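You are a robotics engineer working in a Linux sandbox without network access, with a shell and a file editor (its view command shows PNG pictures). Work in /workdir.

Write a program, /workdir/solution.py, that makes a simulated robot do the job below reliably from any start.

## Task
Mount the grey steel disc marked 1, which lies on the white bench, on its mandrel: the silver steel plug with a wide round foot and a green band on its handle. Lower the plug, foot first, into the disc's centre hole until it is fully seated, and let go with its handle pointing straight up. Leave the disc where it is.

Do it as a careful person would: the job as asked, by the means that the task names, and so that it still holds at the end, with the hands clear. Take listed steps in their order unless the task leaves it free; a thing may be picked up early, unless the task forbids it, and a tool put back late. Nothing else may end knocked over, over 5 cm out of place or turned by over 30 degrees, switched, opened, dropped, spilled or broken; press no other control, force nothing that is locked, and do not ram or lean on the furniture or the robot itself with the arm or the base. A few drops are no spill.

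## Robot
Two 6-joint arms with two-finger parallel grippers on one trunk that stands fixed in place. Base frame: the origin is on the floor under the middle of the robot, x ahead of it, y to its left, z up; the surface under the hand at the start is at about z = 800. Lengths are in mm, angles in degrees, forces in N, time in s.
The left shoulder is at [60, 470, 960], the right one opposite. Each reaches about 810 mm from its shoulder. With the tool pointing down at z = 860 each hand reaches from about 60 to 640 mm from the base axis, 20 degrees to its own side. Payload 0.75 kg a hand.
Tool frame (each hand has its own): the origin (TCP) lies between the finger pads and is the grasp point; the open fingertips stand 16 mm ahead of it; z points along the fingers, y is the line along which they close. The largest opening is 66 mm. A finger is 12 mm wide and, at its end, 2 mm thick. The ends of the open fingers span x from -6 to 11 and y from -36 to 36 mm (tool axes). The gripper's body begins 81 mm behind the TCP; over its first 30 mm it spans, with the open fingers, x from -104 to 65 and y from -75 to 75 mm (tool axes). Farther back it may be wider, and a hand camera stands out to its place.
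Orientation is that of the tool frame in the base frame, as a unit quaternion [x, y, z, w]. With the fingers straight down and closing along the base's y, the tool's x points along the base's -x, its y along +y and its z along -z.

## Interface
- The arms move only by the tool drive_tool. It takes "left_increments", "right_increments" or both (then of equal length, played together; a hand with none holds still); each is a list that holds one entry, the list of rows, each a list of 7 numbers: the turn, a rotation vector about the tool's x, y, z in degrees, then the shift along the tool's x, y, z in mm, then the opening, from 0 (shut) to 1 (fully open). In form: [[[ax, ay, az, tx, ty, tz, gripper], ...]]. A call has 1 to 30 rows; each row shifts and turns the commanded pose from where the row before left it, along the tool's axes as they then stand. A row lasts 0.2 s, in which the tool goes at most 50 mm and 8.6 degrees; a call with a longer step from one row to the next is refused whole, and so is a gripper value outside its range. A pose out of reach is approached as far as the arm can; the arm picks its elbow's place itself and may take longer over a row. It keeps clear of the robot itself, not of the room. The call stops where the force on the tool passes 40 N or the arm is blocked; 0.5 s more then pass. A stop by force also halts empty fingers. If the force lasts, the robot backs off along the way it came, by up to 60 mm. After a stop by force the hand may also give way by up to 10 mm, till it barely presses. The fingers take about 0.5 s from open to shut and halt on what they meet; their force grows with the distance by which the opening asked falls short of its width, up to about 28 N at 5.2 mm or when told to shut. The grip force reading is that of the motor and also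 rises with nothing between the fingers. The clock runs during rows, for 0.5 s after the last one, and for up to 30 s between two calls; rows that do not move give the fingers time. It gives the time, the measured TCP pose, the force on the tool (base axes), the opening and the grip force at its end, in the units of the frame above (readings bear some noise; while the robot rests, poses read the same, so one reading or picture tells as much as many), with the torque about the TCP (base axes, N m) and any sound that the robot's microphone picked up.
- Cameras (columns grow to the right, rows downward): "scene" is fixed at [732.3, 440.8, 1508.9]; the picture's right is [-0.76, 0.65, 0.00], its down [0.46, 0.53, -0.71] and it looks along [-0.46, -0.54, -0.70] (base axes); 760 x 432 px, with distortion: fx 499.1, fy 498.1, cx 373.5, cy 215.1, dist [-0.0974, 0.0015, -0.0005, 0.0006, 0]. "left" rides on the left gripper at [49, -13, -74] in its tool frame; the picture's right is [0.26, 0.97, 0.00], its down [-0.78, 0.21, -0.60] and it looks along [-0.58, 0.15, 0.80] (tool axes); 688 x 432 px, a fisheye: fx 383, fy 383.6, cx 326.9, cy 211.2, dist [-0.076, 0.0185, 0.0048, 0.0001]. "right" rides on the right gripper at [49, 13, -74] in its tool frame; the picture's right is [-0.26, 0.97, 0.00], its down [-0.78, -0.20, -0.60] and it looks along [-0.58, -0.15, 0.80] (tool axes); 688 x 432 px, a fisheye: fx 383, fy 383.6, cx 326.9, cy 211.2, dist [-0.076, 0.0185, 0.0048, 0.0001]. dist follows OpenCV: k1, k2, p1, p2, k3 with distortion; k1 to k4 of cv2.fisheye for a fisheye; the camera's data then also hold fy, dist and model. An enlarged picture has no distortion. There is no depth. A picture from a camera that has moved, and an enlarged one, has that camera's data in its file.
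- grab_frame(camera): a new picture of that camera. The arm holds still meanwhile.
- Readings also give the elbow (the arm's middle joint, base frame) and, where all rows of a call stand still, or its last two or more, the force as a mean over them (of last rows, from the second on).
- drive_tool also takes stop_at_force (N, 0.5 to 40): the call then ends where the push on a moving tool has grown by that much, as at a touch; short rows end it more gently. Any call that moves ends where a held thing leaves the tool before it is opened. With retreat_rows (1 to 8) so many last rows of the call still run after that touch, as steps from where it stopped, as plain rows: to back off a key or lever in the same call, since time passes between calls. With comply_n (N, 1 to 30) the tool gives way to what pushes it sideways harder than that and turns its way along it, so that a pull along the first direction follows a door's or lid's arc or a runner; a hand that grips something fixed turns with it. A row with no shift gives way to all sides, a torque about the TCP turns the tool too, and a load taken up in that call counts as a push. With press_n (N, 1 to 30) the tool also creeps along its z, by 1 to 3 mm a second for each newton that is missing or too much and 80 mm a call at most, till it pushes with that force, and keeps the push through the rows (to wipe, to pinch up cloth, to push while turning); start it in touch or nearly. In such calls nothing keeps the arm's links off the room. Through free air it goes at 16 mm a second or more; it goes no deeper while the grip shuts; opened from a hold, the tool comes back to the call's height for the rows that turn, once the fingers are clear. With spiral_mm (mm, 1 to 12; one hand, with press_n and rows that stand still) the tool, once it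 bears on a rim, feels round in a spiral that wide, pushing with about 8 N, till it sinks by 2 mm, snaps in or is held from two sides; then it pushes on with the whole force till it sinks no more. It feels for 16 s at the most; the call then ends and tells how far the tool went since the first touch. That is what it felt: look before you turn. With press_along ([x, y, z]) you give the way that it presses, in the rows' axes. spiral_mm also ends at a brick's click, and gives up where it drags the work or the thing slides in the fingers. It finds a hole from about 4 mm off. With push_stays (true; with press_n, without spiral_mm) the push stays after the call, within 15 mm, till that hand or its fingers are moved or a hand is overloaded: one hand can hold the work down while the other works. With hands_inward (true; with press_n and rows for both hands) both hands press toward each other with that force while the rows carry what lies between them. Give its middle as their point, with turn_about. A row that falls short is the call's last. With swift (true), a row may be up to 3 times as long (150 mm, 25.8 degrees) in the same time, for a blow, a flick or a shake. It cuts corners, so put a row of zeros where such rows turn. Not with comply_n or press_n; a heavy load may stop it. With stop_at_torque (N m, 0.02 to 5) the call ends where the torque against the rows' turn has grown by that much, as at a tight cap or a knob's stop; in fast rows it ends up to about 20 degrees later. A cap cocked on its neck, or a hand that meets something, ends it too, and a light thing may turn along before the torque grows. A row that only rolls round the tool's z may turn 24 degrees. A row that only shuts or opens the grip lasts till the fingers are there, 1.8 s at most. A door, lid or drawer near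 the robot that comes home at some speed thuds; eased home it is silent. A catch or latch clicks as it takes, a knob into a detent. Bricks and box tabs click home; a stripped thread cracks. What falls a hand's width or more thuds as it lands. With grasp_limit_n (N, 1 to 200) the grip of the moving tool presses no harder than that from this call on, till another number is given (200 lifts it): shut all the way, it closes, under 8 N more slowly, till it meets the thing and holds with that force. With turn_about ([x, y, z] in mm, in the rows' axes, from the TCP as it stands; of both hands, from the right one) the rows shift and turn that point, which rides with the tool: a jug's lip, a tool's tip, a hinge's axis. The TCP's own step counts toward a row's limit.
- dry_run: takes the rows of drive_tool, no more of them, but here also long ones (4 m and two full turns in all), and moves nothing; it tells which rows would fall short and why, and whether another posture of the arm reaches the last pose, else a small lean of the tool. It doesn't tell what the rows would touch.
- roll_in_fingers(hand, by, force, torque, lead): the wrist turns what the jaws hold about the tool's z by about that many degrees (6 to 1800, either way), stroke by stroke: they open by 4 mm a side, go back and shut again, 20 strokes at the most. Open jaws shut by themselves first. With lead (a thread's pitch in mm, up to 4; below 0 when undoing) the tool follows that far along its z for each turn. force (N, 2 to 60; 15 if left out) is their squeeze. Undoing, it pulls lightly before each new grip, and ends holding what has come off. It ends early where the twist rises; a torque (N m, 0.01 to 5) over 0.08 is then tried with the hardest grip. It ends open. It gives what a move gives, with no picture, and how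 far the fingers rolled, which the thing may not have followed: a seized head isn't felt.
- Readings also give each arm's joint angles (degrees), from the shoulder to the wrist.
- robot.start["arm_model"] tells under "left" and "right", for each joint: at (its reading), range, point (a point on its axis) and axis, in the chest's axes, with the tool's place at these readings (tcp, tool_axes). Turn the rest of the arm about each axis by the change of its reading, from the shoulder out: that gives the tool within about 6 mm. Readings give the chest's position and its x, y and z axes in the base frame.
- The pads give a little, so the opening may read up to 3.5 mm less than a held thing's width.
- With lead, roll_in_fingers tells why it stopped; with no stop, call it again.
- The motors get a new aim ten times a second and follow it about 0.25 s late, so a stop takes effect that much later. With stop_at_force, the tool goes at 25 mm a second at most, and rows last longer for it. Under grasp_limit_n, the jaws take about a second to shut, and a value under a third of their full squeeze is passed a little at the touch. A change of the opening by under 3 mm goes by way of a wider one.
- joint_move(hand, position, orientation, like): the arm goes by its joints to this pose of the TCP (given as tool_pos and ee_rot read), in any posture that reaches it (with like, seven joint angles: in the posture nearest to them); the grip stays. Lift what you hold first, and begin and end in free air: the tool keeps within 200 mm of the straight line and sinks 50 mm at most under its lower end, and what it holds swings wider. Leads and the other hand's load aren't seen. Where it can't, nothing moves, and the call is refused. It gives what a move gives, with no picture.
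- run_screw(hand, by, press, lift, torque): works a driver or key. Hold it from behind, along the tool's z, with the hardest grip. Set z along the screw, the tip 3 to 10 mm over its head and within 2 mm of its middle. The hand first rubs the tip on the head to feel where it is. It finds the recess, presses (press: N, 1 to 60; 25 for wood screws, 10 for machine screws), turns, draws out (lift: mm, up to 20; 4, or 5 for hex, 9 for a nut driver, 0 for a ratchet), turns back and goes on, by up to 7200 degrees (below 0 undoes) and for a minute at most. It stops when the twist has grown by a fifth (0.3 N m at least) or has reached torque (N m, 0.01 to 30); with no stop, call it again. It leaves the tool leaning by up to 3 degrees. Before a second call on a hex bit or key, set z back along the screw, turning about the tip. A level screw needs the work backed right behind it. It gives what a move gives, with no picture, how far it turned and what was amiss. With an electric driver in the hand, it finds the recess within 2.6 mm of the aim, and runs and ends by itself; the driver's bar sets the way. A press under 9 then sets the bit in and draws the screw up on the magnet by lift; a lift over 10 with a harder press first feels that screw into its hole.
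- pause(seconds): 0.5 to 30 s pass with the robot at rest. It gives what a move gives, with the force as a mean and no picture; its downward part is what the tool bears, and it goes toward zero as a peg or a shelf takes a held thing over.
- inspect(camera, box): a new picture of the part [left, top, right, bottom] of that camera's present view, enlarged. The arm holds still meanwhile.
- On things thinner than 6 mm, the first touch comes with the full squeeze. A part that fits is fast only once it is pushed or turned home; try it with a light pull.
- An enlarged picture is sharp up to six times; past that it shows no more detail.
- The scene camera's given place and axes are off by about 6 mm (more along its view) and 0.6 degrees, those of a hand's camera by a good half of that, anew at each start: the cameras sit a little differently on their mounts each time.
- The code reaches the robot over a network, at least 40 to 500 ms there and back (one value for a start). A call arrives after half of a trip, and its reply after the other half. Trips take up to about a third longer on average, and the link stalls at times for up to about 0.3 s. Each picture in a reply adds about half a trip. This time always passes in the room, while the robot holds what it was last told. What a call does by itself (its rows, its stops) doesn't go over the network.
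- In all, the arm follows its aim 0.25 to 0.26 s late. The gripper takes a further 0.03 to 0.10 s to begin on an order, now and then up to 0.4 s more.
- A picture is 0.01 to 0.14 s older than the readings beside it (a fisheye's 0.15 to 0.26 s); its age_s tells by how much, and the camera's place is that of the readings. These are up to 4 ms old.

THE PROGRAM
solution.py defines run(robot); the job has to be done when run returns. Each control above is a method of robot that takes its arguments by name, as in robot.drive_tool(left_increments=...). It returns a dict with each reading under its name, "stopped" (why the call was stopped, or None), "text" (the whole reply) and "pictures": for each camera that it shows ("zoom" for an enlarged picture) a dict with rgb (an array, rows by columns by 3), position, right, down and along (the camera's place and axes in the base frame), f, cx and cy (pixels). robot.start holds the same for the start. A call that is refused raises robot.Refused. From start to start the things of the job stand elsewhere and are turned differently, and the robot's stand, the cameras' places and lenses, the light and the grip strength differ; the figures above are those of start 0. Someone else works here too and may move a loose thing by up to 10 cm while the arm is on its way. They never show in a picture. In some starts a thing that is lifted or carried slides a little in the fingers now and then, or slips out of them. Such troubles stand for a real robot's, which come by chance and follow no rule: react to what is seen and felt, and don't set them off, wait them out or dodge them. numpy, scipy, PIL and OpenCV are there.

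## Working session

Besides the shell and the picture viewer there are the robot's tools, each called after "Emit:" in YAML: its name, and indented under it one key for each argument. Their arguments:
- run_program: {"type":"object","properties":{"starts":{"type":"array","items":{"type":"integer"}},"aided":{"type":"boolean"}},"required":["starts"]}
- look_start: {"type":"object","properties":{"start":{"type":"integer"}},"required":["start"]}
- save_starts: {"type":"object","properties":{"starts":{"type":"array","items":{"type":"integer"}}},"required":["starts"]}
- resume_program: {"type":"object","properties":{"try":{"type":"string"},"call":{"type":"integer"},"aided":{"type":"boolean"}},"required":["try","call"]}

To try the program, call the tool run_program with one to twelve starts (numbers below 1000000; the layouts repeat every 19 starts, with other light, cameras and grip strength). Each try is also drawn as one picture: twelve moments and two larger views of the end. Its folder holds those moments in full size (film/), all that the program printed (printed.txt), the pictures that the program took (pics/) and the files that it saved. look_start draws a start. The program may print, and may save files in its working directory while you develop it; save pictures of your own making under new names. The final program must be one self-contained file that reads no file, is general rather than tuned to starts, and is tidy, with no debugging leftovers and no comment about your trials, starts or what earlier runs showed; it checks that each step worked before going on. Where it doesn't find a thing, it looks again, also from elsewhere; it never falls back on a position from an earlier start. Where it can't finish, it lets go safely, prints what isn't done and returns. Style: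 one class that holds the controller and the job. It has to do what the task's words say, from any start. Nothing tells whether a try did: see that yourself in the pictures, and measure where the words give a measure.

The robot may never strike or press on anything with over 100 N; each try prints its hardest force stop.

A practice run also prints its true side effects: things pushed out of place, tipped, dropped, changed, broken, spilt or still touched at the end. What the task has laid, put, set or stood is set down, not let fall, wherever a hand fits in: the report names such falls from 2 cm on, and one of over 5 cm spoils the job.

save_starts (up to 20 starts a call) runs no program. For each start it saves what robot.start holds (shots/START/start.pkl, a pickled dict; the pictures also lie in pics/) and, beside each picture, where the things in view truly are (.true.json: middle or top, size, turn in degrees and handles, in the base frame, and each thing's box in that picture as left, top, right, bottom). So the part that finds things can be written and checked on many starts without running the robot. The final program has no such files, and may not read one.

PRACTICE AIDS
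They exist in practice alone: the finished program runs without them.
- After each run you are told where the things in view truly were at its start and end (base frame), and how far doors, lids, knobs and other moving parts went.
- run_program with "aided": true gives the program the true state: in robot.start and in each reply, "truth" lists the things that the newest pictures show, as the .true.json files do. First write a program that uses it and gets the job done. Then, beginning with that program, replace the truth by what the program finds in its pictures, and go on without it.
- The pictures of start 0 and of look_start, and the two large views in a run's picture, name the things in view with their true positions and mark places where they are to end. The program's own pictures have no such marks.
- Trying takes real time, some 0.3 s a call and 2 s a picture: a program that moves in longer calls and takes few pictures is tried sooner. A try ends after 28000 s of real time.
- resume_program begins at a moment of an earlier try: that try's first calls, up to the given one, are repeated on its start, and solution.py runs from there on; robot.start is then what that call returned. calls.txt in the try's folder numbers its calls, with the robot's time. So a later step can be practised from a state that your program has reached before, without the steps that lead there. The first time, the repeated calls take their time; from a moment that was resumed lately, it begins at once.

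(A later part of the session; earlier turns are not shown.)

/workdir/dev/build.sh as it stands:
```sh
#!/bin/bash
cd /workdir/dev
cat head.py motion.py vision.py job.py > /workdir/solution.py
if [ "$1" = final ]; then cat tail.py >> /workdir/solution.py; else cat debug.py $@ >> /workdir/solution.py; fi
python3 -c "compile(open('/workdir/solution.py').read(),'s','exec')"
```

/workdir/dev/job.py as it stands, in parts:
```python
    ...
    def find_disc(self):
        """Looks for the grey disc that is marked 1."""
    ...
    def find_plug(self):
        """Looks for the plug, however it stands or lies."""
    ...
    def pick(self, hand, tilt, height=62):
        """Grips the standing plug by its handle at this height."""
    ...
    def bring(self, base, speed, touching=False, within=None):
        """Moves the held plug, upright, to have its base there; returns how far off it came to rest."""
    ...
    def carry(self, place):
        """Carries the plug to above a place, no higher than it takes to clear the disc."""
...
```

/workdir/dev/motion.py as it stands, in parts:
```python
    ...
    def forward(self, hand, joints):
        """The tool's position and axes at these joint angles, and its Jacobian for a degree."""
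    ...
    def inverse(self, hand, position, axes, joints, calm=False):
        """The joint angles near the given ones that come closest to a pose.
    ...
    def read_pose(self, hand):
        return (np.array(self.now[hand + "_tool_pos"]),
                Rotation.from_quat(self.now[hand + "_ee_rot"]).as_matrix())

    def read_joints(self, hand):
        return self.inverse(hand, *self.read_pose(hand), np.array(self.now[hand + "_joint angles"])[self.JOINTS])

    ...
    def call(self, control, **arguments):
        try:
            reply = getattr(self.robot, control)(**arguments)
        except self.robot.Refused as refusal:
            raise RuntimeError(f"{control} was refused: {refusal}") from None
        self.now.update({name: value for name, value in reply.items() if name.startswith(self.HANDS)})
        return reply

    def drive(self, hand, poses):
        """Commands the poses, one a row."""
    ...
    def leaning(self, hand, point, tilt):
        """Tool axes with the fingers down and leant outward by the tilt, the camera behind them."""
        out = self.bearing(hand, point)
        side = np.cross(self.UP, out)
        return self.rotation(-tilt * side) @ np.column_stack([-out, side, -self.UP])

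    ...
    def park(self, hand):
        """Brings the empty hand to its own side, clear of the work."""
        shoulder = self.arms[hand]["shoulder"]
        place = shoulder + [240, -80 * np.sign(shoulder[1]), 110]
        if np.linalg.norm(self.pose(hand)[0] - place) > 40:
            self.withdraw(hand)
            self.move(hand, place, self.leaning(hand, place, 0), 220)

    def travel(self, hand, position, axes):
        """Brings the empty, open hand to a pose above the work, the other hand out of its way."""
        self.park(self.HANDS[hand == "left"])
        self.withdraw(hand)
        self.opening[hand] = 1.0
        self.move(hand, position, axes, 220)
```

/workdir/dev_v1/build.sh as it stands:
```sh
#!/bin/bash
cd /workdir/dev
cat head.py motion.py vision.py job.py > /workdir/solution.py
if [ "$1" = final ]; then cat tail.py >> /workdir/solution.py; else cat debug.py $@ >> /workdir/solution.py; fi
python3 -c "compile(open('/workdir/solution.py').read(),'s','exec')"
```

```bash
cd /workdir; tail -84 runs/008_start2/printed.txt | cut -c1-220
```

```text
 c12 t=16.5 mv l [393.4  12.3 862. ] d=3 err [-1.5  0.  -0.6] [ 0.   0.2 -0.3] lead [ 0.1 -2.   0.6  0.1 -0.2 -0. ] q3,5=83,40 F[10.5, -14.8, -6.1] w66.0 
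   plug v06_c13.jpg (array([393.3,  12.4, 800.4]), array([ 0., -0.]), '160/0.95') bore=[387.0, 9.0, 857.0]/0 stee=[558.0, 245.0, 809.0]/0 cpu 0.1 
 c14 grip left 0.0 23.6 22.0 [390.4  11.7 861.7] twist [ 1.5 -1.6 -0.7] 8.5
 c15 t=21.7 mv l [390.4  11.7 904.7] d=43 err [-1.4  1.6  1. ] [0.2 0.3 0.1] lead [-0.1 -3.2 -0.7  0.1 -0.3 -0.3] q3,5=80,46 F[1.2, -1.7, -17.2] w23.6 
   plug v07_c16.jpg (array([393.9,  15.7, 843.6]), array([ 0.1, -0.1]), '139/0.93') bore=[387.0, 12.0, 902.0]/0 stee=[558.0, 245.0, 809.0]/0 cpu 0.2 
      hold [25.   5.5 56.9] [-23.9  -0.1]
 c17 t=27.5 mv l [543.2 240.5 905.1] d=275 err [-0.9 -2.2  4.8] [-0.7 -0.1 -0.3] lead [-0.1 -0.3 -0.7 -0.8 -0.4  0.4] q3,5=89,43 F[-18.3, 9.0, -6.5] w23.6 
pause 28.7 q [26.07 25.15 88.76 -1.61 42.58  1.13] raw [25.10 88.80 42.60] lead [-0.11 -0.34 -0.70 -0.76 -0.32  0.42] tau [-0.13 -4.48 -7.81 -3.66] [542.7, 238.2, 901.6]
pause 29.9 q [26.02 25.16 88.71 -1.58 42.63  1.06] raw [25.20 88.70 42.60] lead [-0.06 -0.35 -0.64 -0.79 -0.36  0.49] tau [-0.06 -4.60 -7.56 -3.52] [543.0, 238.5, 901.8]
pause 31.1 q [26.00 25.20 88.62 -1.56 42.68  1.03] raw [25.20 88.60 42.60] lead [-0.05 -0.39 -0.56 -0.80 -0.41  0.52] tau [-0.29 -3.69 -6.61 -3.17] [543.3, 238.5, 901.9]
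zero  32.0 q [25.99 25.23 88.57 -1.56 42.70  1.02] raw [25.20 88.60 42.60] lead [-0.03 -0.42 -0.50 -0.80 -0.43  0.53] tau [-0.37 -3.86 -6.48 -3.04] [543.5, 238.5, 901.9]
zero  32.9 q [25.99 25.29 88.52 -1.56 42.69  1.02] raw [25.20 88.60 42.60] lead [-0.04 -0.48 -0.45 -0.80 -0.43  0.53] tau [-0.32 -3.26 -5.59 -2.62] [543.7, 238.4, 901.7]
zero  33.8 q [25.98 25.32 88.47 -1.55 42.71  1.00] raw [25.30 88.50 42.60] lead [-0.02 -0.51 -0.40 -0.81 -0.45  0.55] tau [-0.40 -3.52 -5.78 -2.70] [543.9, 238.4, 901.7]
zero  34.8 q [25.97 25.33 88.44 -1.55 42.72  0.99] raw [25.30 88.50 42.60] lead [-0.02 -0.52 -0.38 -0.81 -0.46  0.56] tau [-0.50 -3.27 -5.32 -2.45] [544.0, 238.4, 901.7]
zero  35.8 q [25.97 25.35 88.41 -1.54 42.73  0.99] raw [25.30 88.50 42.60] lead [-0.01 -0.54 -0.35 -0.82 -0.47  0.56] tau [-0.18 -3.03 -4.81 -2.18] [544.1, 238.4, 901.7]
j4+0.15 36.7 q [25.95 25.36 88.40 -1.53 42.74  0.96] raw [25.30 88.50 42.60] lead [ 0.00 -0.55 -0.34 -0.83 -0.32  0.59] tau [-0.38 -2.91 -4.55 -2.06] [544.2, 238.5, 901.7]
j4+0.15 37.6 q [25.95 25.37 88.42 -1.53 42.71  0.96] raw [25.30 88.50 42.60] lead [ 0.00 -0.56 -0.35 -0.83 -0.14  0.59] tau [-0.49 -2.02 -1.70 -0.73] [544.2, 238.5, 901.5]
j4+0.15 38.5 q [25.94 25.38 88.45 -1.53 42.67  0.95] raw [25.30 88.50 42.60] lead [ 0.02 -0.57 -0.38 -0.83  0.05  0.60] tau [-0.40 -1.13 -1.08 -0.56] [544.2, 238.6, 901.3]
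j4+0.15 39.5 q [25.94 25.42 88.37 -1.49 43.30  0.95] raw [25.40 88.50 43.20] lead [ 0.02 -0.61 -0.31 -0.87 -0.43  0.60] tau [-0.44 -3.04 -4.65 -1.99] [542.7, 239.3, 900.5]
j4+0.15 40.4 q [25.92 25.43 88.39 -1.45 43.28  0.79] raw [25.40 88.50 43.20] lead [ 0.04 -0.61 -0.32 -0.91 -0.27  0.76] tau [-0.53 -2.92 -3.43 -1.28] [542.7, 239.4, 900.4]
j4+0.15 41.3 q [25.92 25.43 88.40 -1.45 43.27  0.79] raw [25.40 88.50 43.20] lead [ 0.04 -0.62 -0.33 -0.91 -0.10  0.76] tau [-0.22 -3.33 -3.47 -1.21] [542.7, 239.4, 900.3]
j4+0.15 42.2 q [25.91 25.43 88.45 -1.45 43.22  0.78] raw [25.40 88.50 43.20] lead [ 0.04 -0.61 -0.39 -0.91  0.10  0.77] tau [ 0.31 -1.19 -0.72 -0.30] [542.6, 239.5, 900.1]
j4+0.15 43.1 q [25.86 25.42 88.44 -1.36 43.83  0.58] raw [25.40 88.50 43.80] lead [ 0.09 -0.61 -0.38 -1.00 -0.37  0.97] tau [-0.18 -3.05 -4.72 -2.04] [541.0, 240.6, 899.4]
j4+0.15 44.1 q [25.86 25.44 88.42 -1.36 43.83  0.57] raw [25.40 88.50 43.80] lead [ 0.10 -0.63 -0.36 -1.01 -0.21  0.97] tau [ 0.13 -3.22 -4.50 -1.86] [541.1, 240.6, 899.3]
j4+0.15 45.0 q [25.86 25.45 88.43 -1.36 43.81  0.58] raw [25.40 88.50 43.80] lead [ 0.10 -0.64 -0.36 -1.01 -0.05  0.97] tau [ 0.18 -2.08 -1.78 -0.51] [541.1, 240.6, 899.2]
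j4+0.15 45.9 q [25.84 25.49 88.37 -1.31 43.94  0.53] raw [25.50 88.50 43.80] lead [ 0.12 -0.68 -0.30 -1.05 -0.02  1.02] tau [-0.48 -2.01 -1.78 -0.50] [541.0, 240.7, 899.0]
j4+0.15 46.8 q [25.92 25.44 88.54 -1.51 44.44  0.86] raw [25.50 88.50 44.60] lead [ 0.04 -0.63 -0.47 -0.85 -0.37  0.69] tau [-0.01 -4.88 -7.45 -3.33] [538.7, 241.6, 897.8]
j4-0.15 47.8 q [25.92 25.52 88.38 -1.63 44.55  0.82] raw [25.50 88.40 44.50] lead [ 0.04 -0.71 -0.32 -0.73 -0.63  0.73] tau [-0.09 -3.47 -5.32 -2.76] [539.2, 241.7, 897.9]
j4-0.15 48.7 q [25.89 25.50 88.44 -1.66 44.40  0.80] raw [25.50 88.40 44.50] lead [ 0.07 -0.69 -0.38 -0.70 -0.63  0.74] tau [ 0.40 -2.92 -4.84 -2.57] [539.5, 241.9, 897.9]
j4-0.15 49.6 q [25.88 25.52 88.38 -1.65 44.43  0.79] raw [25.50 88.40 44.50] lead [ 0.08 -0.71 -0.32 -0.71 -0.82  0.76] tau [ 0.28 -4.11 -5.86 -2.84] [539.7, 241.9, 898.0]
j4-0.15 50.5 q [25.93 25.53 88.37 -1.71 43.85  0.86] raw [25.50 88.30 43.90] lead [ 0.03 -0.72 -0.30 -0.65 -0.38  0.69] tau [-0.84 -2.07 -1.38 -0.51] [541.3, 240.7, 898.8]
j4-0.15 51.4 q [25.94 25.53 88.39 -1.75 43.71  0.89] raw [25.60 88.40 43.80] lead [ 0.02 -0.72 -0.33 -0.61 -0.40  0.66] tau [-0.07 -3.32 -4.38 -1.99] [541.6, 240.6, 898.8]
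j4-0.15 52.4 q [25.95 25.54 88.38 -1.76 43.72  0.90] raw [25.60 88.30 43.80] lead [ 0.01 -0.73 -0.31 -0.60 -0.55  0.64] tau [-0.12 -3.35 -4.27 -1.91] [541.6, 240.5, 898.8]
j4-0.15 53.3 q [25.94 25.56 88.35 -1.76 43.73  0.90] raw [25.60 88.30 43.80] lead [ 0.01 -0.75 -0.29 -0.60 -0.71  0.65] tau [-0.12 -3.82 -5.47 -2.53] [541.7, 240.5, 898.8]
j4-0.15 54.3 q [25.89 25.59 88.37 -1.74 43.07  1.30] raw [25.60 88.30 43.10] lead [ 0.07 -0.78 -0.30 -0.62 -0.20  0.25] tau [-0.31 -2.66 -2.90 -1.17] [543.7, 240.0, 899.3]
j4-0.15 55.2 q [25.91 25.65 88.19 -1.48 43.38  1.05] raw [25.60 88.30 43.20] lead [ 0.04 -0.84 -0.13 -0.88 -0.66  0.50] tau [-0.41 -4.01 -5.35 -2.20] [543.2, 239.3, 899.4]
j4-0.15 56.2 q [25.88 25.60 88.30 -1.46 43.19  0.87] raw [25.60 88.30 43.20] lead [ 0.08 -0.79 -0.23 -0.90 -0.62  0.68] tau [ 0.08 -2.75 -3.33 -1.66] [543.4, 239.5, 899.4]
j2-0.15 57.1 q [25.87 25.63 88.24 -1.46 43.22  0.85] raw [25.60 88.20 43.20] lead [ 0.09 -0.82 -0.32 -0.91 -0.66  0.70] tau [ 0.39 -4.39 -6.82 -3.32] [543.6, 239.5, 899.5]
j2-0.15 58.0 q [25.86 25.66 88.15 -1.41 43.39  0.82] raw [25.70 88.20 43.30] lead [ 0.09 -0.85 -0.39 -0.95 -0.82  0.73] tau [-0.35 -5.39 -8.44 -3.82] [543.5, 239.5, 899.5]
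j2-0.15 58.9 q [25.89 25.67 88.19 -1.55 43.01  0.93] raw [25.70 88.10 43.10] lead [ 0.07 -0.86 -0.57 -0.81 -0.45  0.62] tau [-0.70 -4.35 -6.11 -2.89] [544.4, 239.1, 899.7]
j2-0.15 59.8 q [25.91 25.67 88.11 -1.63 42.97  1.11] raw [25.70 88.00 43.10] lead [ 0.05 -0.86 -0.65 -0.73 -0.41  0.44] tau [ 0.38 -5.76 -8.36 -3.75] [544.9, 238.9, 900.2]
j2-0.15 60.7 q [25.96 25.70 87.75 -1.69 43.20  1.19] raw [25.70 87.70 43.20] lead [-0.00 -0.89 -0.43 -0.68 -0.64  0.36] tau [ 0.29 -4.95 -8.36 -3.92] [545.8, 238.1, 901.9]
j2-0.15 61.7 q [25.88 25.73 87.69 -1.56 42.96  1.01] raw [25.70 87.70 43.00] lead [ 0.07 -0.92 -0.53 -0.81 -0.39  0.54] tau [-0.22 -3.34 -3.69 -1.70] [546.9, 238.0, 902.3]
j2-0.15 62.6 q [25.88 25.74 87.66 -1.55 42.99  1.00] raw [25.70 87.70 43.00] lead [ 0.08 -0.92 -0.64 -0.81 -0.42  0.54] tau [ 0.57 -4.91 -6.69 -3.09] [547.0, 238.0, 902.4]
j2-0.15 63.5 q [25.87 25.78 87.55 -1.55 43.05  1.00] raw [25.70 87.60 43.00] lead [ 0.08 -0.96 -0.69 -0.81 -0.49  0.55] tau [-0.32 -6.12 -8.07 -3.40] [547.3, 237.9, 902.6]
j2-0.15 64.4 q [25.90 25.73 87.59 -1.60 42.95  1.06] raw [25.70 87.50 43.00] lead [ 0.06 -0.92 -0.87 -0.76 -0.38  0.49] tau [ 0.17 -5.27 -7.62 -3.56] [547.4, 237.7, 902.9]
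j2-0.15 65.3 q [25.92 25.77 87.40 -1.65 43.00  1.10] raw [25.80 87.40 43.00] lead [ 0.04 -0.95 -0.84 -0.71 -0.43  0.45] tau [-0.04 -5.63 -8.52 -3.91] [548.1, 237.3, 903.7]
j2-0.15 66.3 q [25.86 25.80 87.17 -1.45 43.17  0.92] raw [25.80 87.20 43.00] lead [ 0.10 -0.99 -0.76 -0.91 -0.60  0.63] tau [ 0.32 -5.48 -8.07 -3.73] [548.7, 237.1, 904.6]
j2-0.15 67.2 q [25.89 25.79 87.03 -1.53 43.08  0.97] raw [25.80 87.00 43.00] lead [ 0.07 -0.97 -0.77 -0.83 -0.51  0.58] tau [ 0.43 -5.73 -8.01 -3.69] [549.6, 236.6, 905.7]
j2+0.15 68.1 q [25.90 25.76 87.07 -1.58 42.96  1.01] raw [25.80 87.00 43.00] lead [ 0.06 -0.95 -0.65 -0.78 -0.40  0.54] tau [ 0.06 -4.41 -5.55 -2.57] [549.8, 236.5, 905.9]
j2+0.15 69.0 q [25.93 25.80 86.97 -1.63 42.91  1.07] raw [25.80 87.00 42.90] lead [ 0.03 -0.99 -0.41 -0.73 -0.34  0.48] tau [-0.50 -3.61 -4.08 -1.74] [550.3, 236.1, 906.2]
j2+0.15 70.0 q [25.92 25.80 86.97 -1.79 42.94  1.16] raw [25.80 86.90 43.00] lead [ 0.03 -0.99 -0.25 -0.57 -0.37  0.39] tau [ 0.33 -3.80 -4.48 -1.90] [550.4, 236.5, 906.2]
j2+0.15 70.9 q [25.90 25.80 86.96 -1.82 42.81  1.13] raw [25.80 86.90 42.80] lead [ 0.05 -0.99 -0.10 -0.55 -0.25  0.42] tau [ 0.33 -1.56 -0.20  0.07] [550.9, 236.5, 906.4]
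j2+0.15 71.8 q [25.89 25.84 86.95 -1.57 42.99  0.99] raw [25.80 87.00 42.90] lead [ 0.07 -1.03  0.06 -0.79 -0.43  0.55] tau [-0.04 -3.15 -2.10 -0.30] [550.2, 236.4, 905.8]
j2+0.15 72.8 q [25.89 25.81 87.08 -1.58 42.89  1.01] raw [25.80 87.00 42.90] lead [ 0.06 -1.00  0.09 -0.78 -0.33  0.54] tau [-0.25 -0.90  1.45  1.02] [549.9, 236.5, 905.4]
j2+0.15 73.7 q [25.86 25.79 87.25 -1.52 42.85  0.94] raw [25.80 87.20 42.90] lead [ 0.10 -0.98  0.06 -0.84 -0.29  0.61] tau [ 0.15 -1.06  1.52  1.04] [549.3, 237.0, 904.6]
j2+0.15 74.6 q [25.91 25.85 87.26 -1.52 43.02  1.13] raw [25.80 87.30 42.90] lead [ 0.04 -1.04  0.20 -0.84 -0.45  0.41] tau [-0.56 -2.87 -2.11 -0.39] [548.5, 236.8, 903.7]
j2+0.15 75.5 q [25.86 25.84 87.53 -1.38 42.98  0.89] raw [25.80 87.50 42.90] lead [ 0.09 -1.03  0.08 -0.98 -0.42  0.66] tau [-0.70 -1.38  1.39  1.17] [547.4, 237.5, 902.2]
j2+0.15 76.4 q [25.91 25.81 87.69 -1.93 42.83  1.27] raw [25.80 87.60 42.90] lead [ 0.05 -0.99  0.08 -0.43 -0.27  0.28] tau [ 0.37 -1.09  1.19  1.06] [547.5, 238.4, 901.8]
j0+0.10 77.4 q [25.96 25.86 87.62 -2.08 42.98  1.40] raw [25.80 87.70 42.90] lead [ 0.10 -1.05  0.14 -0.28 -0.42  0.15] tau [ 0.22 -1.45  0.71  0.86] [547.3, 238.4, 901.5]
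j0+0.10 78.3 q [26.15 25.86 87.69 -2.19 42.93  1.66] raw [25.90 87.70 42.90] lead [ 0.01 -1.04  0.07 -0.17 -0.36 -0.11] tau [ 0.87 -1.69  0.24  0.60] [546.5, 237.1, 901.2]
j0+0.10 79.2 q [26.37 25.84 87.78 -2.33 42.86  1.96] raw [25.90 87.70 42.90] lead [-0.11 -1.03 -0.02 -0.03 -0.29 -0.41] tau [ 0.23 -2.39 -1.50 -0.29] [545.5, 235.6, 900.9]
j0+0.10 80.2 q [26.33 25.89 87.82 -1.69 42.80  1.20] raw [25.90 87.80 42.80] lead [ 0.02 -1.08 -0.06 -0.67 -0.24  0.35] tau [-0.54 -0.73  1.56  0.98] [544.9, 234.6, 900.2]
j0+0.10 81.1 q [26.32 25.92 87.80 -1.64 42.90  1.16] raw [25.90 87.90 42.80] lead [ 0.14 -1.11 -0.03 -0.72 -0.34  0.39] tau [ 0.12 -1.46  1.16  1.03] [544.7, 234.7, 899.9]
j0+0.10 82.0 q [26.39 25.94 87.87 -1.65 42.81  1.12] raw [25.90 87.90 42.80] lead [ 0.17 -1.13 -0.11 -0.71 -0.25  0.42] tau [ 0.38 -2.27 -0.38  0.25] [544.3, 234.2, 899.4]
j0+0.10 82.9 q [26.39 25.94 87.91 -1.65 42.77  1.13] raw [25.90 87.90 42.80] lead [ 0.26 -1.13 -0.15 -0.71 -0.21  0.41] tau [ 0.63 -2.40 -1.10 -0.17] [544.2, 234.2, 899.2]
j0+0.10 83.8 q [26.40 25.96 87.90 -1.42 42.83  0.86] raw [25.90 88.00 42.80] lead [ 0.35 -1.15 -0.14 -0.94 -0.26  0.69] tau [ 0.07 -1.54  0.51  0.58] [543.8, 233.7, 899.0]
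j0-0.10 84.7 q [26.51 25.85 88.02 -1.65 42.74  0.99] raw [25.90 88.00 42.80] lead [ 0.15 -1.04 -0.25 -0.72 -0.18  0.56] tau [ 0.01 -2.07 -0.40  0.16] [543.4, 233.4, 899.4]
j0-0.10 85.7 q [26.54 25.88 88.00 -1.95 42.79  1.09] raw [25.90 88.00 42.80] lead [ 0.01 -1.07 -0.24 -0.41 -0.23  0.46] tau [ 0.33 -2.33 -1.43 -0.38] [543.5, 233.8, 899.2]
j0-0.10 86.6 q [26.53 25.88 88.02 -1.95 42.77  1.08] raw [25.90 88.00 42.80] lead [-0.07 -1.07 -0.26 -0.41 -0.20  0.47] tau [ 0.04 -2.93 -2.56 -0.91] [543.5, 233.9, 899.1]
j0-0.10 87.5 q [26.44 25.86 88.09 -1.61 42.66  0.91] raw [25.90 88.00 42.80] lead [-0.09 -1.05 -0.33 -0.75 -0.10  0.64] tau [-0.45 -3.02 -1.99 -0.30] [543.5, 233.9, 899.0]
j0-0.10 88.4 q [26.24 25.91 88.04 -1.53 42.79  0.91] raw [25.90 88.00 42.80] lead [ 0.01 -1.10 -0.27 -0.83 -0.22  0.64] tau [-0.60 -4.59 -5.51 -2.12] [544.1, 235.5, 898.7]
j0-0.10 89.4 q [26.19 25.92 88.00 -1.53 42.80  0.97] raw [25.90 88.00 42.80] lead [-0.04 -1.11 -0.24 -0.83 -0.24  0.58] tau [-0.57 -4.44 -4.91 -1.81] [544.4, 235.9, 898.8]
j0-0.10 90.3 q [26.10 25.90 88.01 -1.47 42.81  0.84] raw [25.90 88.00 42.90] lead [-0.04 -1.09 -0.24 -0.89 -0.25  0.70] tau [-0.36 -3.69 -3.01 -0.74] [544.7, 236.6, 898.9]
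j0-0.10 91.2 q [25.99 25.90 88.07 -1.45 42.76  0.84] raw [25.90 88.00 42.90] lead [-0.03 -1.08 -0.30 -0.91 -0.19  0.71] tau [-0.38 -3.24 -2.04 -0.29] [545.0, 237.5, 898.7]
j1+0.40 92.1 q [25.93 25.96 87.95 -1.49 43.18  0.93] raw [25.90 88.00 43.10] lead [ 0.03 -0.75 -0.18 -0.87 -0.61  0.62] tau [-0.45 -3.95 -6.12 -2.73] [544.6, 238.5, 898.2]
j1+0.40 93.1 q [25.96 26.11 87.90 -1.55 42.97  1.01] raw [26.10 87.90 42.90] lead [-0.00 -0.50 -0.14 -0.81 -0.40  0.54] tau [-0.46 -2.23 -3.49 -1.90] [545.2, 238.0, 897.4]
j1+0.40 94.0 q [25.93 26.37 88.04 -1.50 42.68  0.95] raw [26.40 87.90 42.80] lead [ 0.03 -0.36 -0.27 -0.86 -0.12  0.60] tau [ 0.31 -1.88 -3.09 -1.44] [545.2, 238.2, 894.5]
j1+0.40 94.9 q [25.94 26.74 88.05 -1.53 42.78  1.01] raw [26.80 88.00 42.80] lead [ 0.01 -0.33 -0.29 -0.83 -0.21  0.54] tau [ 0.05 -1.63 -2.28 -1.20] [544.4, 238.5, 890.8]
j1+0.40 95.8 q [25.96 27.15 88.02 -1.60 42.79  1.11] raw [27.20 88.00 42.80] lead [-0.01 -0.34 -0.25 -0.76 -0.22  0.44] tau [-0.02 -1.55 -2.23 -1.20] [544.1, 238.6, 887.2]
j1+0.40 96.8 q [25.98 27.74 87.98 -1.59 42.84  1.14] raw [27.70 88.00 42.80] lead [-0.02 -0.52 -0.21 -0.77 -0.27  0.41] tau [-0.34 -2.74 -4.57 -2.29] [543.4, 238.8, 881.9]
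j1+0.40 97.7 q [25.96 28.22 87.98 -1.59 42.81  1.13] raw [28.20 87.90 42.90] lead [-0.01 -0.61 -0.21 -0.77 -0.25  0.41] tau [ 0.45 -3.21 -5.11 -2.42] [542.9, 239.2, 877.4]
j1+0.40 98.6 q [25.95 28.55 87.90 -1.57 43.05  1.02] raw [28.60 87.90 43.00] lead [ 0.00 -0.54 -0.13 -0.79 -0.49  0.53] tau [-0.33 -3.69 -5.89 -2.66] [542.2, 239.6, 874.5]
j1+0.40 99.5 q [25.97 28.68 87.88 -1.66 42.72  1.10] raw [28.70 87.90 42.70] lead [-0.01 -0.27 -0.11 -0.70 -0.16  0.45] tau [ 0.23 -0.41 -1.52 -1.04] [543.1, 239.2, 873.8]
```

```bash
cd /workdir; cat > dev/exp3.py <<'E'
class Exp(Dev):
    def show(self,h,tag):
        q=self.read_joints(h); qc=self.inverse(h,*self.command[h],q)
        with np.printoptions(precision=2,floatmode='fixed'): print(tag,self.t,'q',q,'lead',qc-q,self.now[h+'_ft_force'],self.now[h+'_tool_pos'])
    def go(self,h,qa,qb,n,rest=2):
        qs=[qa+(qb-qa)*min(1,(i+1)/n) for i in range(n+rest)]
        self.drive(h,[self.forward(h,q+np.eye(6)[5]*1.6*((len(qs)-1-i)%2))[:2] for i,q in enumerate(qs)])
    def bands(self,h):
        qc=self.inverse(h,*self.command[h],self.read_joints(h))
        print('lever',(np.degrees(self.forward(h,qc)[2][2])/1000).round(3).tolist())
        for d in ([1.5,-4,-2,2,2,0],[-1.5,4,2,-2,-2,0],[-1.5,-4,-2,-2,-2,0],[1.5,4,2,2,2,0]):
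            qb=qc+d; self.go(h,qc,qb,4); qc=qb; self.show(h,str(np.sign(d)))
    def run(self):
        self.find_disc(); self.find_plug(); h='left'
        self.park('right')
        for p in (self.plug[0]+[-60,80,150],np.array([420,300,920.])):
            self.travel(h,p,self.leaning(h,p,25)); self.bands(h)
        self.pick(h,25); self.carry(np.array([400,100,800.])); self.bands(h)
        self.bring(np.array([400,230,835.]),60); self.bands(h)
        qc=self.inverse(h,*self.command[h],self.read_joints(h))
        for j,d,n in ((4,.15,6),(4,-.15,7),(2,-.15,9),(2,.15,9),(0,.1,4),(0,-.1,5)):
            for i in range(n):
                qb=qc+np.eye(6)[j]*d; self.go(h,qc,qb,1,1); qc=qb; self.show(h,f'j{j}{d:+.2f}')
def run(robot):
    job=Exp(robot)
    try: job.run()
    finally: pickle.dump((robot.start,job.log,job.moves),open('log.pkl','wb'))
E
dev/build.sh exp3.py
```

```text
(no output)
```

Emit:
run_program:
  starts: [2]
  aided: true

```text
start 2: the program crashed; ended at 55 s after 31 calls; force stops 0; side effects: plug gauge is still touched; picture: runs/009_start2/film.png
truly, at the start (base frame, mm): bore plug middle [387.0, 9.0, 857.0], turned -124.0 degrees; bore of disc one top [558.0, 245.0, 800.0], turned -115.0 degrees; steel disc middle [558.0, 245.0, 809.0], turned -82.0 degrees
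truly, at the end (base frame, mm): bore plug middle [395.0, 75.0, 860.0], turned -122.0 degrees; bore of disc one top [558.0, 245.0, 800.0], turned -115.0 degrees; steel disc middle [558.0, 245.0, 809.0], turned -82.0 degrees; lot card middle [330.0, -630.0, 800.0]; ink pad middle [450.0, -640.0, 808.0], turned 0.0 degrees; demagnetiser switch middle [560.0, -611.0, 839.0], turned to 8.0 degrees (shut 8.0, open -8.0)
truly, parts that move: demagnetiser switch turns from 8 (shut) to -8 (open) degrees: 8 at the start, 8 to 8 on the way, 8 at the end
0 cpu 0.1 
 c22 t=39.5 mv l [374.7  39.  934.5] d=95 err [ 1.3 -0.7 -1.9] [ 0.5 -0.5  0.1] lead [-0.1  0.5 -0.5  0.1 -0.1  0.1] q3,5=87,47 F[-11.9, 14.2, -1.4] w66.0 
   plug v04_c23.jpg (array([394.3,  12.1, 800.2]), array([ 0. , -0.1]), '141/0.93') bore=[387.0, 9.0, 857.0]/0 stee=[558.0, 245.0, 809.0]/0 cpu 0.1 
 c24 t=42.7 mv l [394.4  11.9 862. ] d=77 err [-0.3 -2.1 -0.5] [-0.3  0.   0.2] lead [-0.2  0.3 -0.2  0.4 -0.2 -0.2] q3,5=82,40 F[-11.3, 14.7, 2.6] w66.0 
   plug v05_c25.jpg (array([393.5,  12.4, 800.3]), array([-0. ,  0.2]), '148/0.95') bore=[387.0, 9.0, 857.0]/0 stee=[558.0, 245.0, 809.0]/0 cpu 0.1 
 c26 grip left 0.0 23.6 21.9 [393.7   8.2 861.9] twist [ 1.5 -1.6 -0.7] 8.8
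 c27 t=47.5 mv l [393.7   8.2 886.9] d=25 err [-0.9  1.2 -1.3] [ 0.1  0.6 -0. ] lead [-0.1 -3.4 -0.5 -0.4 -0.2  0.4] q3,5=80,44 F[3.7, -6.2, -15.7] w23.7 
   plug v06_c28.jpg (array([394.8,  14.8, 823.7]), array([0.4, 0.6]), '134/0.92') bore=[389.0, 12.0, 881.0]/1 stee=[558.0, 245.0, 809.0]/0 cpu 0.1 
      hold [28.5  5.7 54.9] [-23.5  -0.1]
 c29 t=50.8 mv l [398.3  93.7 886.8] d=84 err [-0.7  0.6  1.4] [-0.1 -0.2  0.1] lead [-0.2 -2.8 -0.1 -0.1 -0.3  0.1] q3,5=98,37 F[14.3, -16.6, -10.9] w23.7 
lever [-0.0, -0.51, -0.353, -0.006, -0.087, -0.0]
[ 1. -1. -1.  1.  1.  0.] 52.7 q [49.98 17.99 97.25 -1.47 38.72  3.69] lead [ 0.17 -2.52 -1.23 -0.05 -0.07 -0.26] [0.0, 0.2, -17.9] [389.5, 82.8, 919.7]
Traceback (most recent call last):
  File "solution.py", line 1010, in run
    try: job.run()
         ~~~~~~~^^
  File "solution.py", line 1002, in run
    self.pick(h,25); self.carry(np.array([400,100,800.])); self.bands(h)
                                                           ~~~~~~~~~~^^^
  File "solution.py", line 996, in bands
    qb=qc+d; self.go(h,qc,qb,4); qc=qb; self.show(h,str(np.sign(d)))
             ~~~~~~~^^^^^^^^^^^
  File "solution.py", line 991, in go
    self.drive(h,[self.forward(h,q+np.eye(6)[5]*1.6*((len(qs)-1-i)%2))[:2] for i,q in enumerate(qs)])
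    ~~~~~~~~~~^^^^^^^^^^^^^^^^^^^^^^^^^^^^^^^^^^^^^^^^^^^^^^^^^^^^^^^^^^^^^^^^^^^^^^^^^^^^^^^^^^^^^^^
  File "solution.py", line 145, in drive
    raise RuntimeError(reply["stopped"])
RuntimeError: stopped in row 6 (left hand): the held thing left the tool; the commanded pose is now the measured one
```

```bash
cd /workdir; grep -v '^ ' runs/009_start2/printed.txt | cut -c1-220
```

```text
lever [-0.0, -0.459, -0.354, 0.001, -0.082, -0.0]
[ 1. -1. -1.  1.  1.  0.] 10.6 q [ 57.76   6.12 104.19   2.02  43.45   0.08] lead [ 0.13 -1.26 -0.25  0.28 -0.39 -0.37] [2.6, -3.0, -6.5] [301.9, 77.6, 968.9]
[-1.  1.  1. -1. -1.  0.] 12.5 q [ 56.52   8.33 105.82  -0.08  40.99   0.19] lead [-0.13  0.52  0.11  0.38  0.07 -0.49] [2.9, -4.4, 5.3] [314.1, 86.4, 944.3]
[-1. -1. -1. -1. -1.  0.] 14.5 q [ 54.99   6.00 104.52  -2.00  39.11   0.16] lead [-0.11 -1.14 -0.59  0.29 -0.05 -0.45] [-0.1, 0.9, -9.5] [334.8, 85.5, 974.8]
[1. 1. 1. 1. 1. 0.] 16.4 q [ 56.23   8.18 105.72   0.32  40.97   0.14] lead [ 0.15  0.68  0.21 -0.02  0.10 -0.43] [1.0, -0.9, 5.2] [315.6, 86.6, 946.2]
lever [-0.0, -0.396, -0.332, 0.0, -0.082, -0.0]
[ 1. -1. -1.  1.  1.  0.] 24.7 q [ 26.33  -2.18 121.03   3.14  34.57  -0.69] lead [ 0.22 -0.96 -0.50 -0.84 -0.13  0.35] [3.0, -1.8, -7.9] [416.2, 286.9, 939.0]
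[-1.  1.  1. -1. -1.  0.] 26.6 q [ 24.89   0.12 122.15   1.03  32.80  -0.49] lead [ 0.17  0.73  0.37 -0.73 -0.36  0.16] [0.6, -0.8, 6.6] [420.4, 300.8, 918.7]
[-1. -1. -1. -1. -1.  0.] 28.5 q [ 23.53  -2.03 120.87  -0.93  30.81  -0.38] lead [ 0.03 -1.11 -0.35 -0.77 -0.37  0.04] [0.8, -0.9, -7.7] [439.1, 306.9, 945.0]
[1. 1. 1. 1. 1. 0.] 30.5 q [ 24.84   0.38 122.06   1.35  32.83  -0.77] lead [ 0.21  0.47  0.46 -1.06 -0.39  0.44] [-0.8, 2.0, 3.5] [420.5, 300.4, 917.4]
PICK left 25 (array([376.7,   7. , 797.6]), array([ 0., -0.,  1.]))
lever [-0.0, -0.51, -0.353, -0.006, -0.087, -0.0]
[ 1. -1. -1.  1.  1.  0.] 52.7 q [49.98 17.99 97.25 -1.47 38.72  3.69] lead [ 0.17 -2.52 -1.23 -0.05 -0.07 -0.26] [0.0, 0.2, -17.9] [389.5, 82.8, 919.7]
Traceback (most recent call last):
RuntimeError: stopped in row 6 (left hand): the held thing left the tool; the commanded pose is now the measured one
```

```bash
cd /workdir; cat > dev/exp3.py <<'E'
class Exp(Dev):
    amp=1.6
    def show(self,h,tag):
        q=self.read_joints(h); qc=self.inverse(h,*self.command[h],q)
        with np.printoptions(precision=2,floatmode='fixed'): print(tag,self.t,'q',q,'lead',qc-q,self.now[h+'_ft_force'],self.now[h+'_tool_pos'])
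    def go(self,h,qa,qb,n,rest=2):
        qs=[qa+(qb-qa)*min(1,(i+1)/n) for i in range(n+rest)]
        self.drive(h,[self.forward(h,q+np.eye(6)[5]*self.amp*((len(qs)-1-i)%2))[:2] for i,q in enumerate(qs)])
    def bands(self,h):
        qc=self.inverse(h,*self.command[h],self.read_joints(h))
        print('lever',(np.degrees(self.forward(h,qc)[2][2])/1000).round(3).tolist())
        for d in ([1.5,-4,-2,2,2,0],[-1.5,4,2,-2,-2,0],[-1.5,-4,-2,-2,-2,0],[1.5,4,2,2,2,0]):
            qb=qc+d; self.go(h,qc,qb,4); qc=qb; self.show(h,str(np.sign(d)))
    def sync(self,h):
        p,ax=self.read_pose(h)
        r=self.call('joint_move',hand=h,position=p.tolist(),orientation=Rotation.from_matrix(ax).as_quat().tolist(),like=self.now[h+'_joint angles'])
        print(r['text']); self.command[h]=(p,ax); self.show(h,'sync')
    def run(self):
        h='left'; self.sync(h)
        self.park('right')
        for p in (np.array([420,300,920.]),np.array([500,200,930.])):
            self.travel(h,p,self.leaning(h,p,25)); self.bands(h)
        qc=self.inverse(h,*self.command[h],self.read_joints(h))
        for self.amp in (0,1.6,3.2):
          print('AMP',self.amp)
          for j,d,n in ((4,.15,8),(4,-.15,8),(2,-.15,7),(2,.15,7)):
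            for i in range(n):
                qb=qc+np.eye(6)[j]*d; self.go(h,qc,qb,1,1); qc=qb; self.show(h,f'j{j}{d:+.2f}')
        self.sync(h)
def run(robot):
    job=Exp(robot)
    try: job.run()
    finally: pickle.dump((robot.start,job.log,job.moves),open('log.pkl','wb'))
E
dev/build.sh exp3.py
```

```text
(no output)
```

Emit:
run_program:
  starts: [2]

```text
start 2: the program ran to its end; ended at 131 s after 105 calls; force stops 0; side effects: none; picture: runs/010_start2/film.png
truly, at the start (base frame, mm): bore plug middle [387.0, 9.0, 857.0], turned -124.0 degrees; bore of disc one top [558.0, 245.0, 800.0], turned -115.0 degrees; steel disc middle [558.0, 245.0, 809.0], turned -82.0 degrees
truly, at the end (base frame, mm): bore plug middle [387.0, 9.0, 857.0], turned -124.0 degrees; bore of disc one top [558.0, 245.0, 800.0], turned -115.0 degrees; steel disc middle [558.0, 245.0, 809.0], turned -82.0 degrees; lot card middle [330.0, -630.0, 800.0]; rusty disc middle [850.0, 92.0, 809.0], turned -157.0 degrees; ink pad middle [450.0, -640.0, 808.0], turned 0.0 degrees; demagnetiser switch middle [560.0, -611.0, 839.0], turned to 8.0 degrees (shut 8.0, open -8.0)
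truly, parts that move: demagnetiser switch turns from 8 (shut) to -8 (open) degrees: 8 at the start, 8 to 8 on the way, 8 at the end
.7, 0.5, -0.4] [499.1, 198.7, 921.8]
j2-0.15 117.4 q [31.78 20.14 92.69 -0.18 43.37  0.30] lead [-0.01 -0.93 -0.73  0.21 -0.02 -0.76] [-7.8, 4.9, -3.2] [499.3, 198.5, 922.1]
j2-0.15 118.5 q [31.82 20.11 92.65  0.03 43.28 -0.18] lead [-0.05 -0.90 -0.84  0.01  0.07 -0.27] [-9.2, 5.9, -3.2] [499.3, 197.5, 922.8]
j2-0.15 119.6 q [31.74 20.11 92.33 -0.05 43.37 -0.10] lead [ 0.02 -0.90 -0.67  0.09 -0.02 -0.36] [-11.8, 7.9, -3.2] [500.9, 197.5, 924.6]
j2-0.15 120.8 q [31.75 20.12 92.24 -0.09 43.34 -0.07] lead [ 0.02 -0.91 -0.74  0.13  0.01 -0.39] [-9.3, 5.2, -4.4] [501.4, 197.3, 925.1]
j2-0.15 122.0 q [31.81 20.16 91.93 -0.18 43.51  0.05] lead [-0.05 -0.95 -0.57  0.22 -0.16 -0.50] [-7.5, 4.5, -2.1] [502.1, 196.4, 926.5]
j2+0.15 123.3 q [31.77 20.08 92.03 -0.16 43.12  0.11] lead [-0.01 -0.87 -0.53  0.20  0.23 -0.57] [-0.8, 1.4, 0.7] [502.9, 196.3, 927.1]
j2+0.15 124.4 q [31.78 20.13 91.94 -0.20 43.42  0.02] lead [-0.01 -0.92 -0.29  0.24 -0.06 -0.48] [2.7, -1.4, 1.5] [502.5, 196.6, 926.8]
j2+0.15 125.5 q [31.80 20.14 91.99 -0.25 43.36  0.19] lead [-0.04 -0.93 -0.18  0.29 -0.00 -0.65] [8.3, -5.2, 4.4] [502.4, 196.5, 926.5]
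j2+0.15 126.7 q [31.81 20.18 91.97  0.01 43.43 -0.18] lead [-0.05 -0.97 -0.01  0.02 -0.08 -0.28] [6.6, -4.2, 2.7] [501.9, 196.0, 926.2]
j2+0.15 128.0 q [31.85 20.14 92.12 -0.45 43.41  0.01] lead [-0.09 -0.93 -0.01  0.48 -0.06 -0.47] [6.4, -2.9, 4.0] [501.7, 197.0, 925.6]
j2+0.15 129.2 q [31.85 20.14 92.24 -0.36 43.51 -0.04] lead [-0.09 -0.93  0.02  0.40 -0.15 -0.42] [6.4, -4.6, 4.6] [500.8, 197.3, 924.7]
j2+0.15 130.3 q [31.83 20.16 92.52 -0.13 43.39 -0.08] lead [-0.06 -0.95 -0.11  0.17 -0.04 -0.38] [1.8, -1.5, 1.1] [499.7, 197.6, 923.0]
t: 131.2
left_tool_pos: [499.4, 198.0, 920.6]
left_ee_rot: [0.269, 0.941, -0.055, 0.198]
left_ft_force: [-1.2, 1.4, 2.4]
left_wrist_torque: [-0.2, -0.25, 0.04]
left_width: 66.0
left_finger_force: 0.0
left_joint angles: [31.8, 20.3, 0.0, 92.6, -0.2, 43.3, -0.1]
left_elbow: [194.9, 387.4, 1220.1]
right_tool_pos: [296.1, -394.8, 1074.9]
right_ee_rot: [-0.157, 0.987, 0.009, 0.017]
right_ft_force: [0.2, 0.7, -0.5]
right_wrist_torque: [0.02, -0.02, -0.02]
right_width: 66.0
right_finger_force: 0.1
right_joint angles: [17.1, -22.3, 0.0, 109.6, 0.7, 90.8, -1.1]
right_elbow: [5.3, -486.2, 1259.9]
chest position: [0.1, 0.1, 960.0]
chest axes: [[1.0, 0.0, 0.0], [0.0, 1.0, 0.0], [0.0, 0.0, 1.0]]
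sync 131.2 q [31.83 20.37 92.59 -0.21 43.37 -0.00] lead [-0.00 -0.22 -0.08  0.08  0.02 -0.08] [-1.2, 1.4, 2.4] [499.4, 198.0, 920.6]
```

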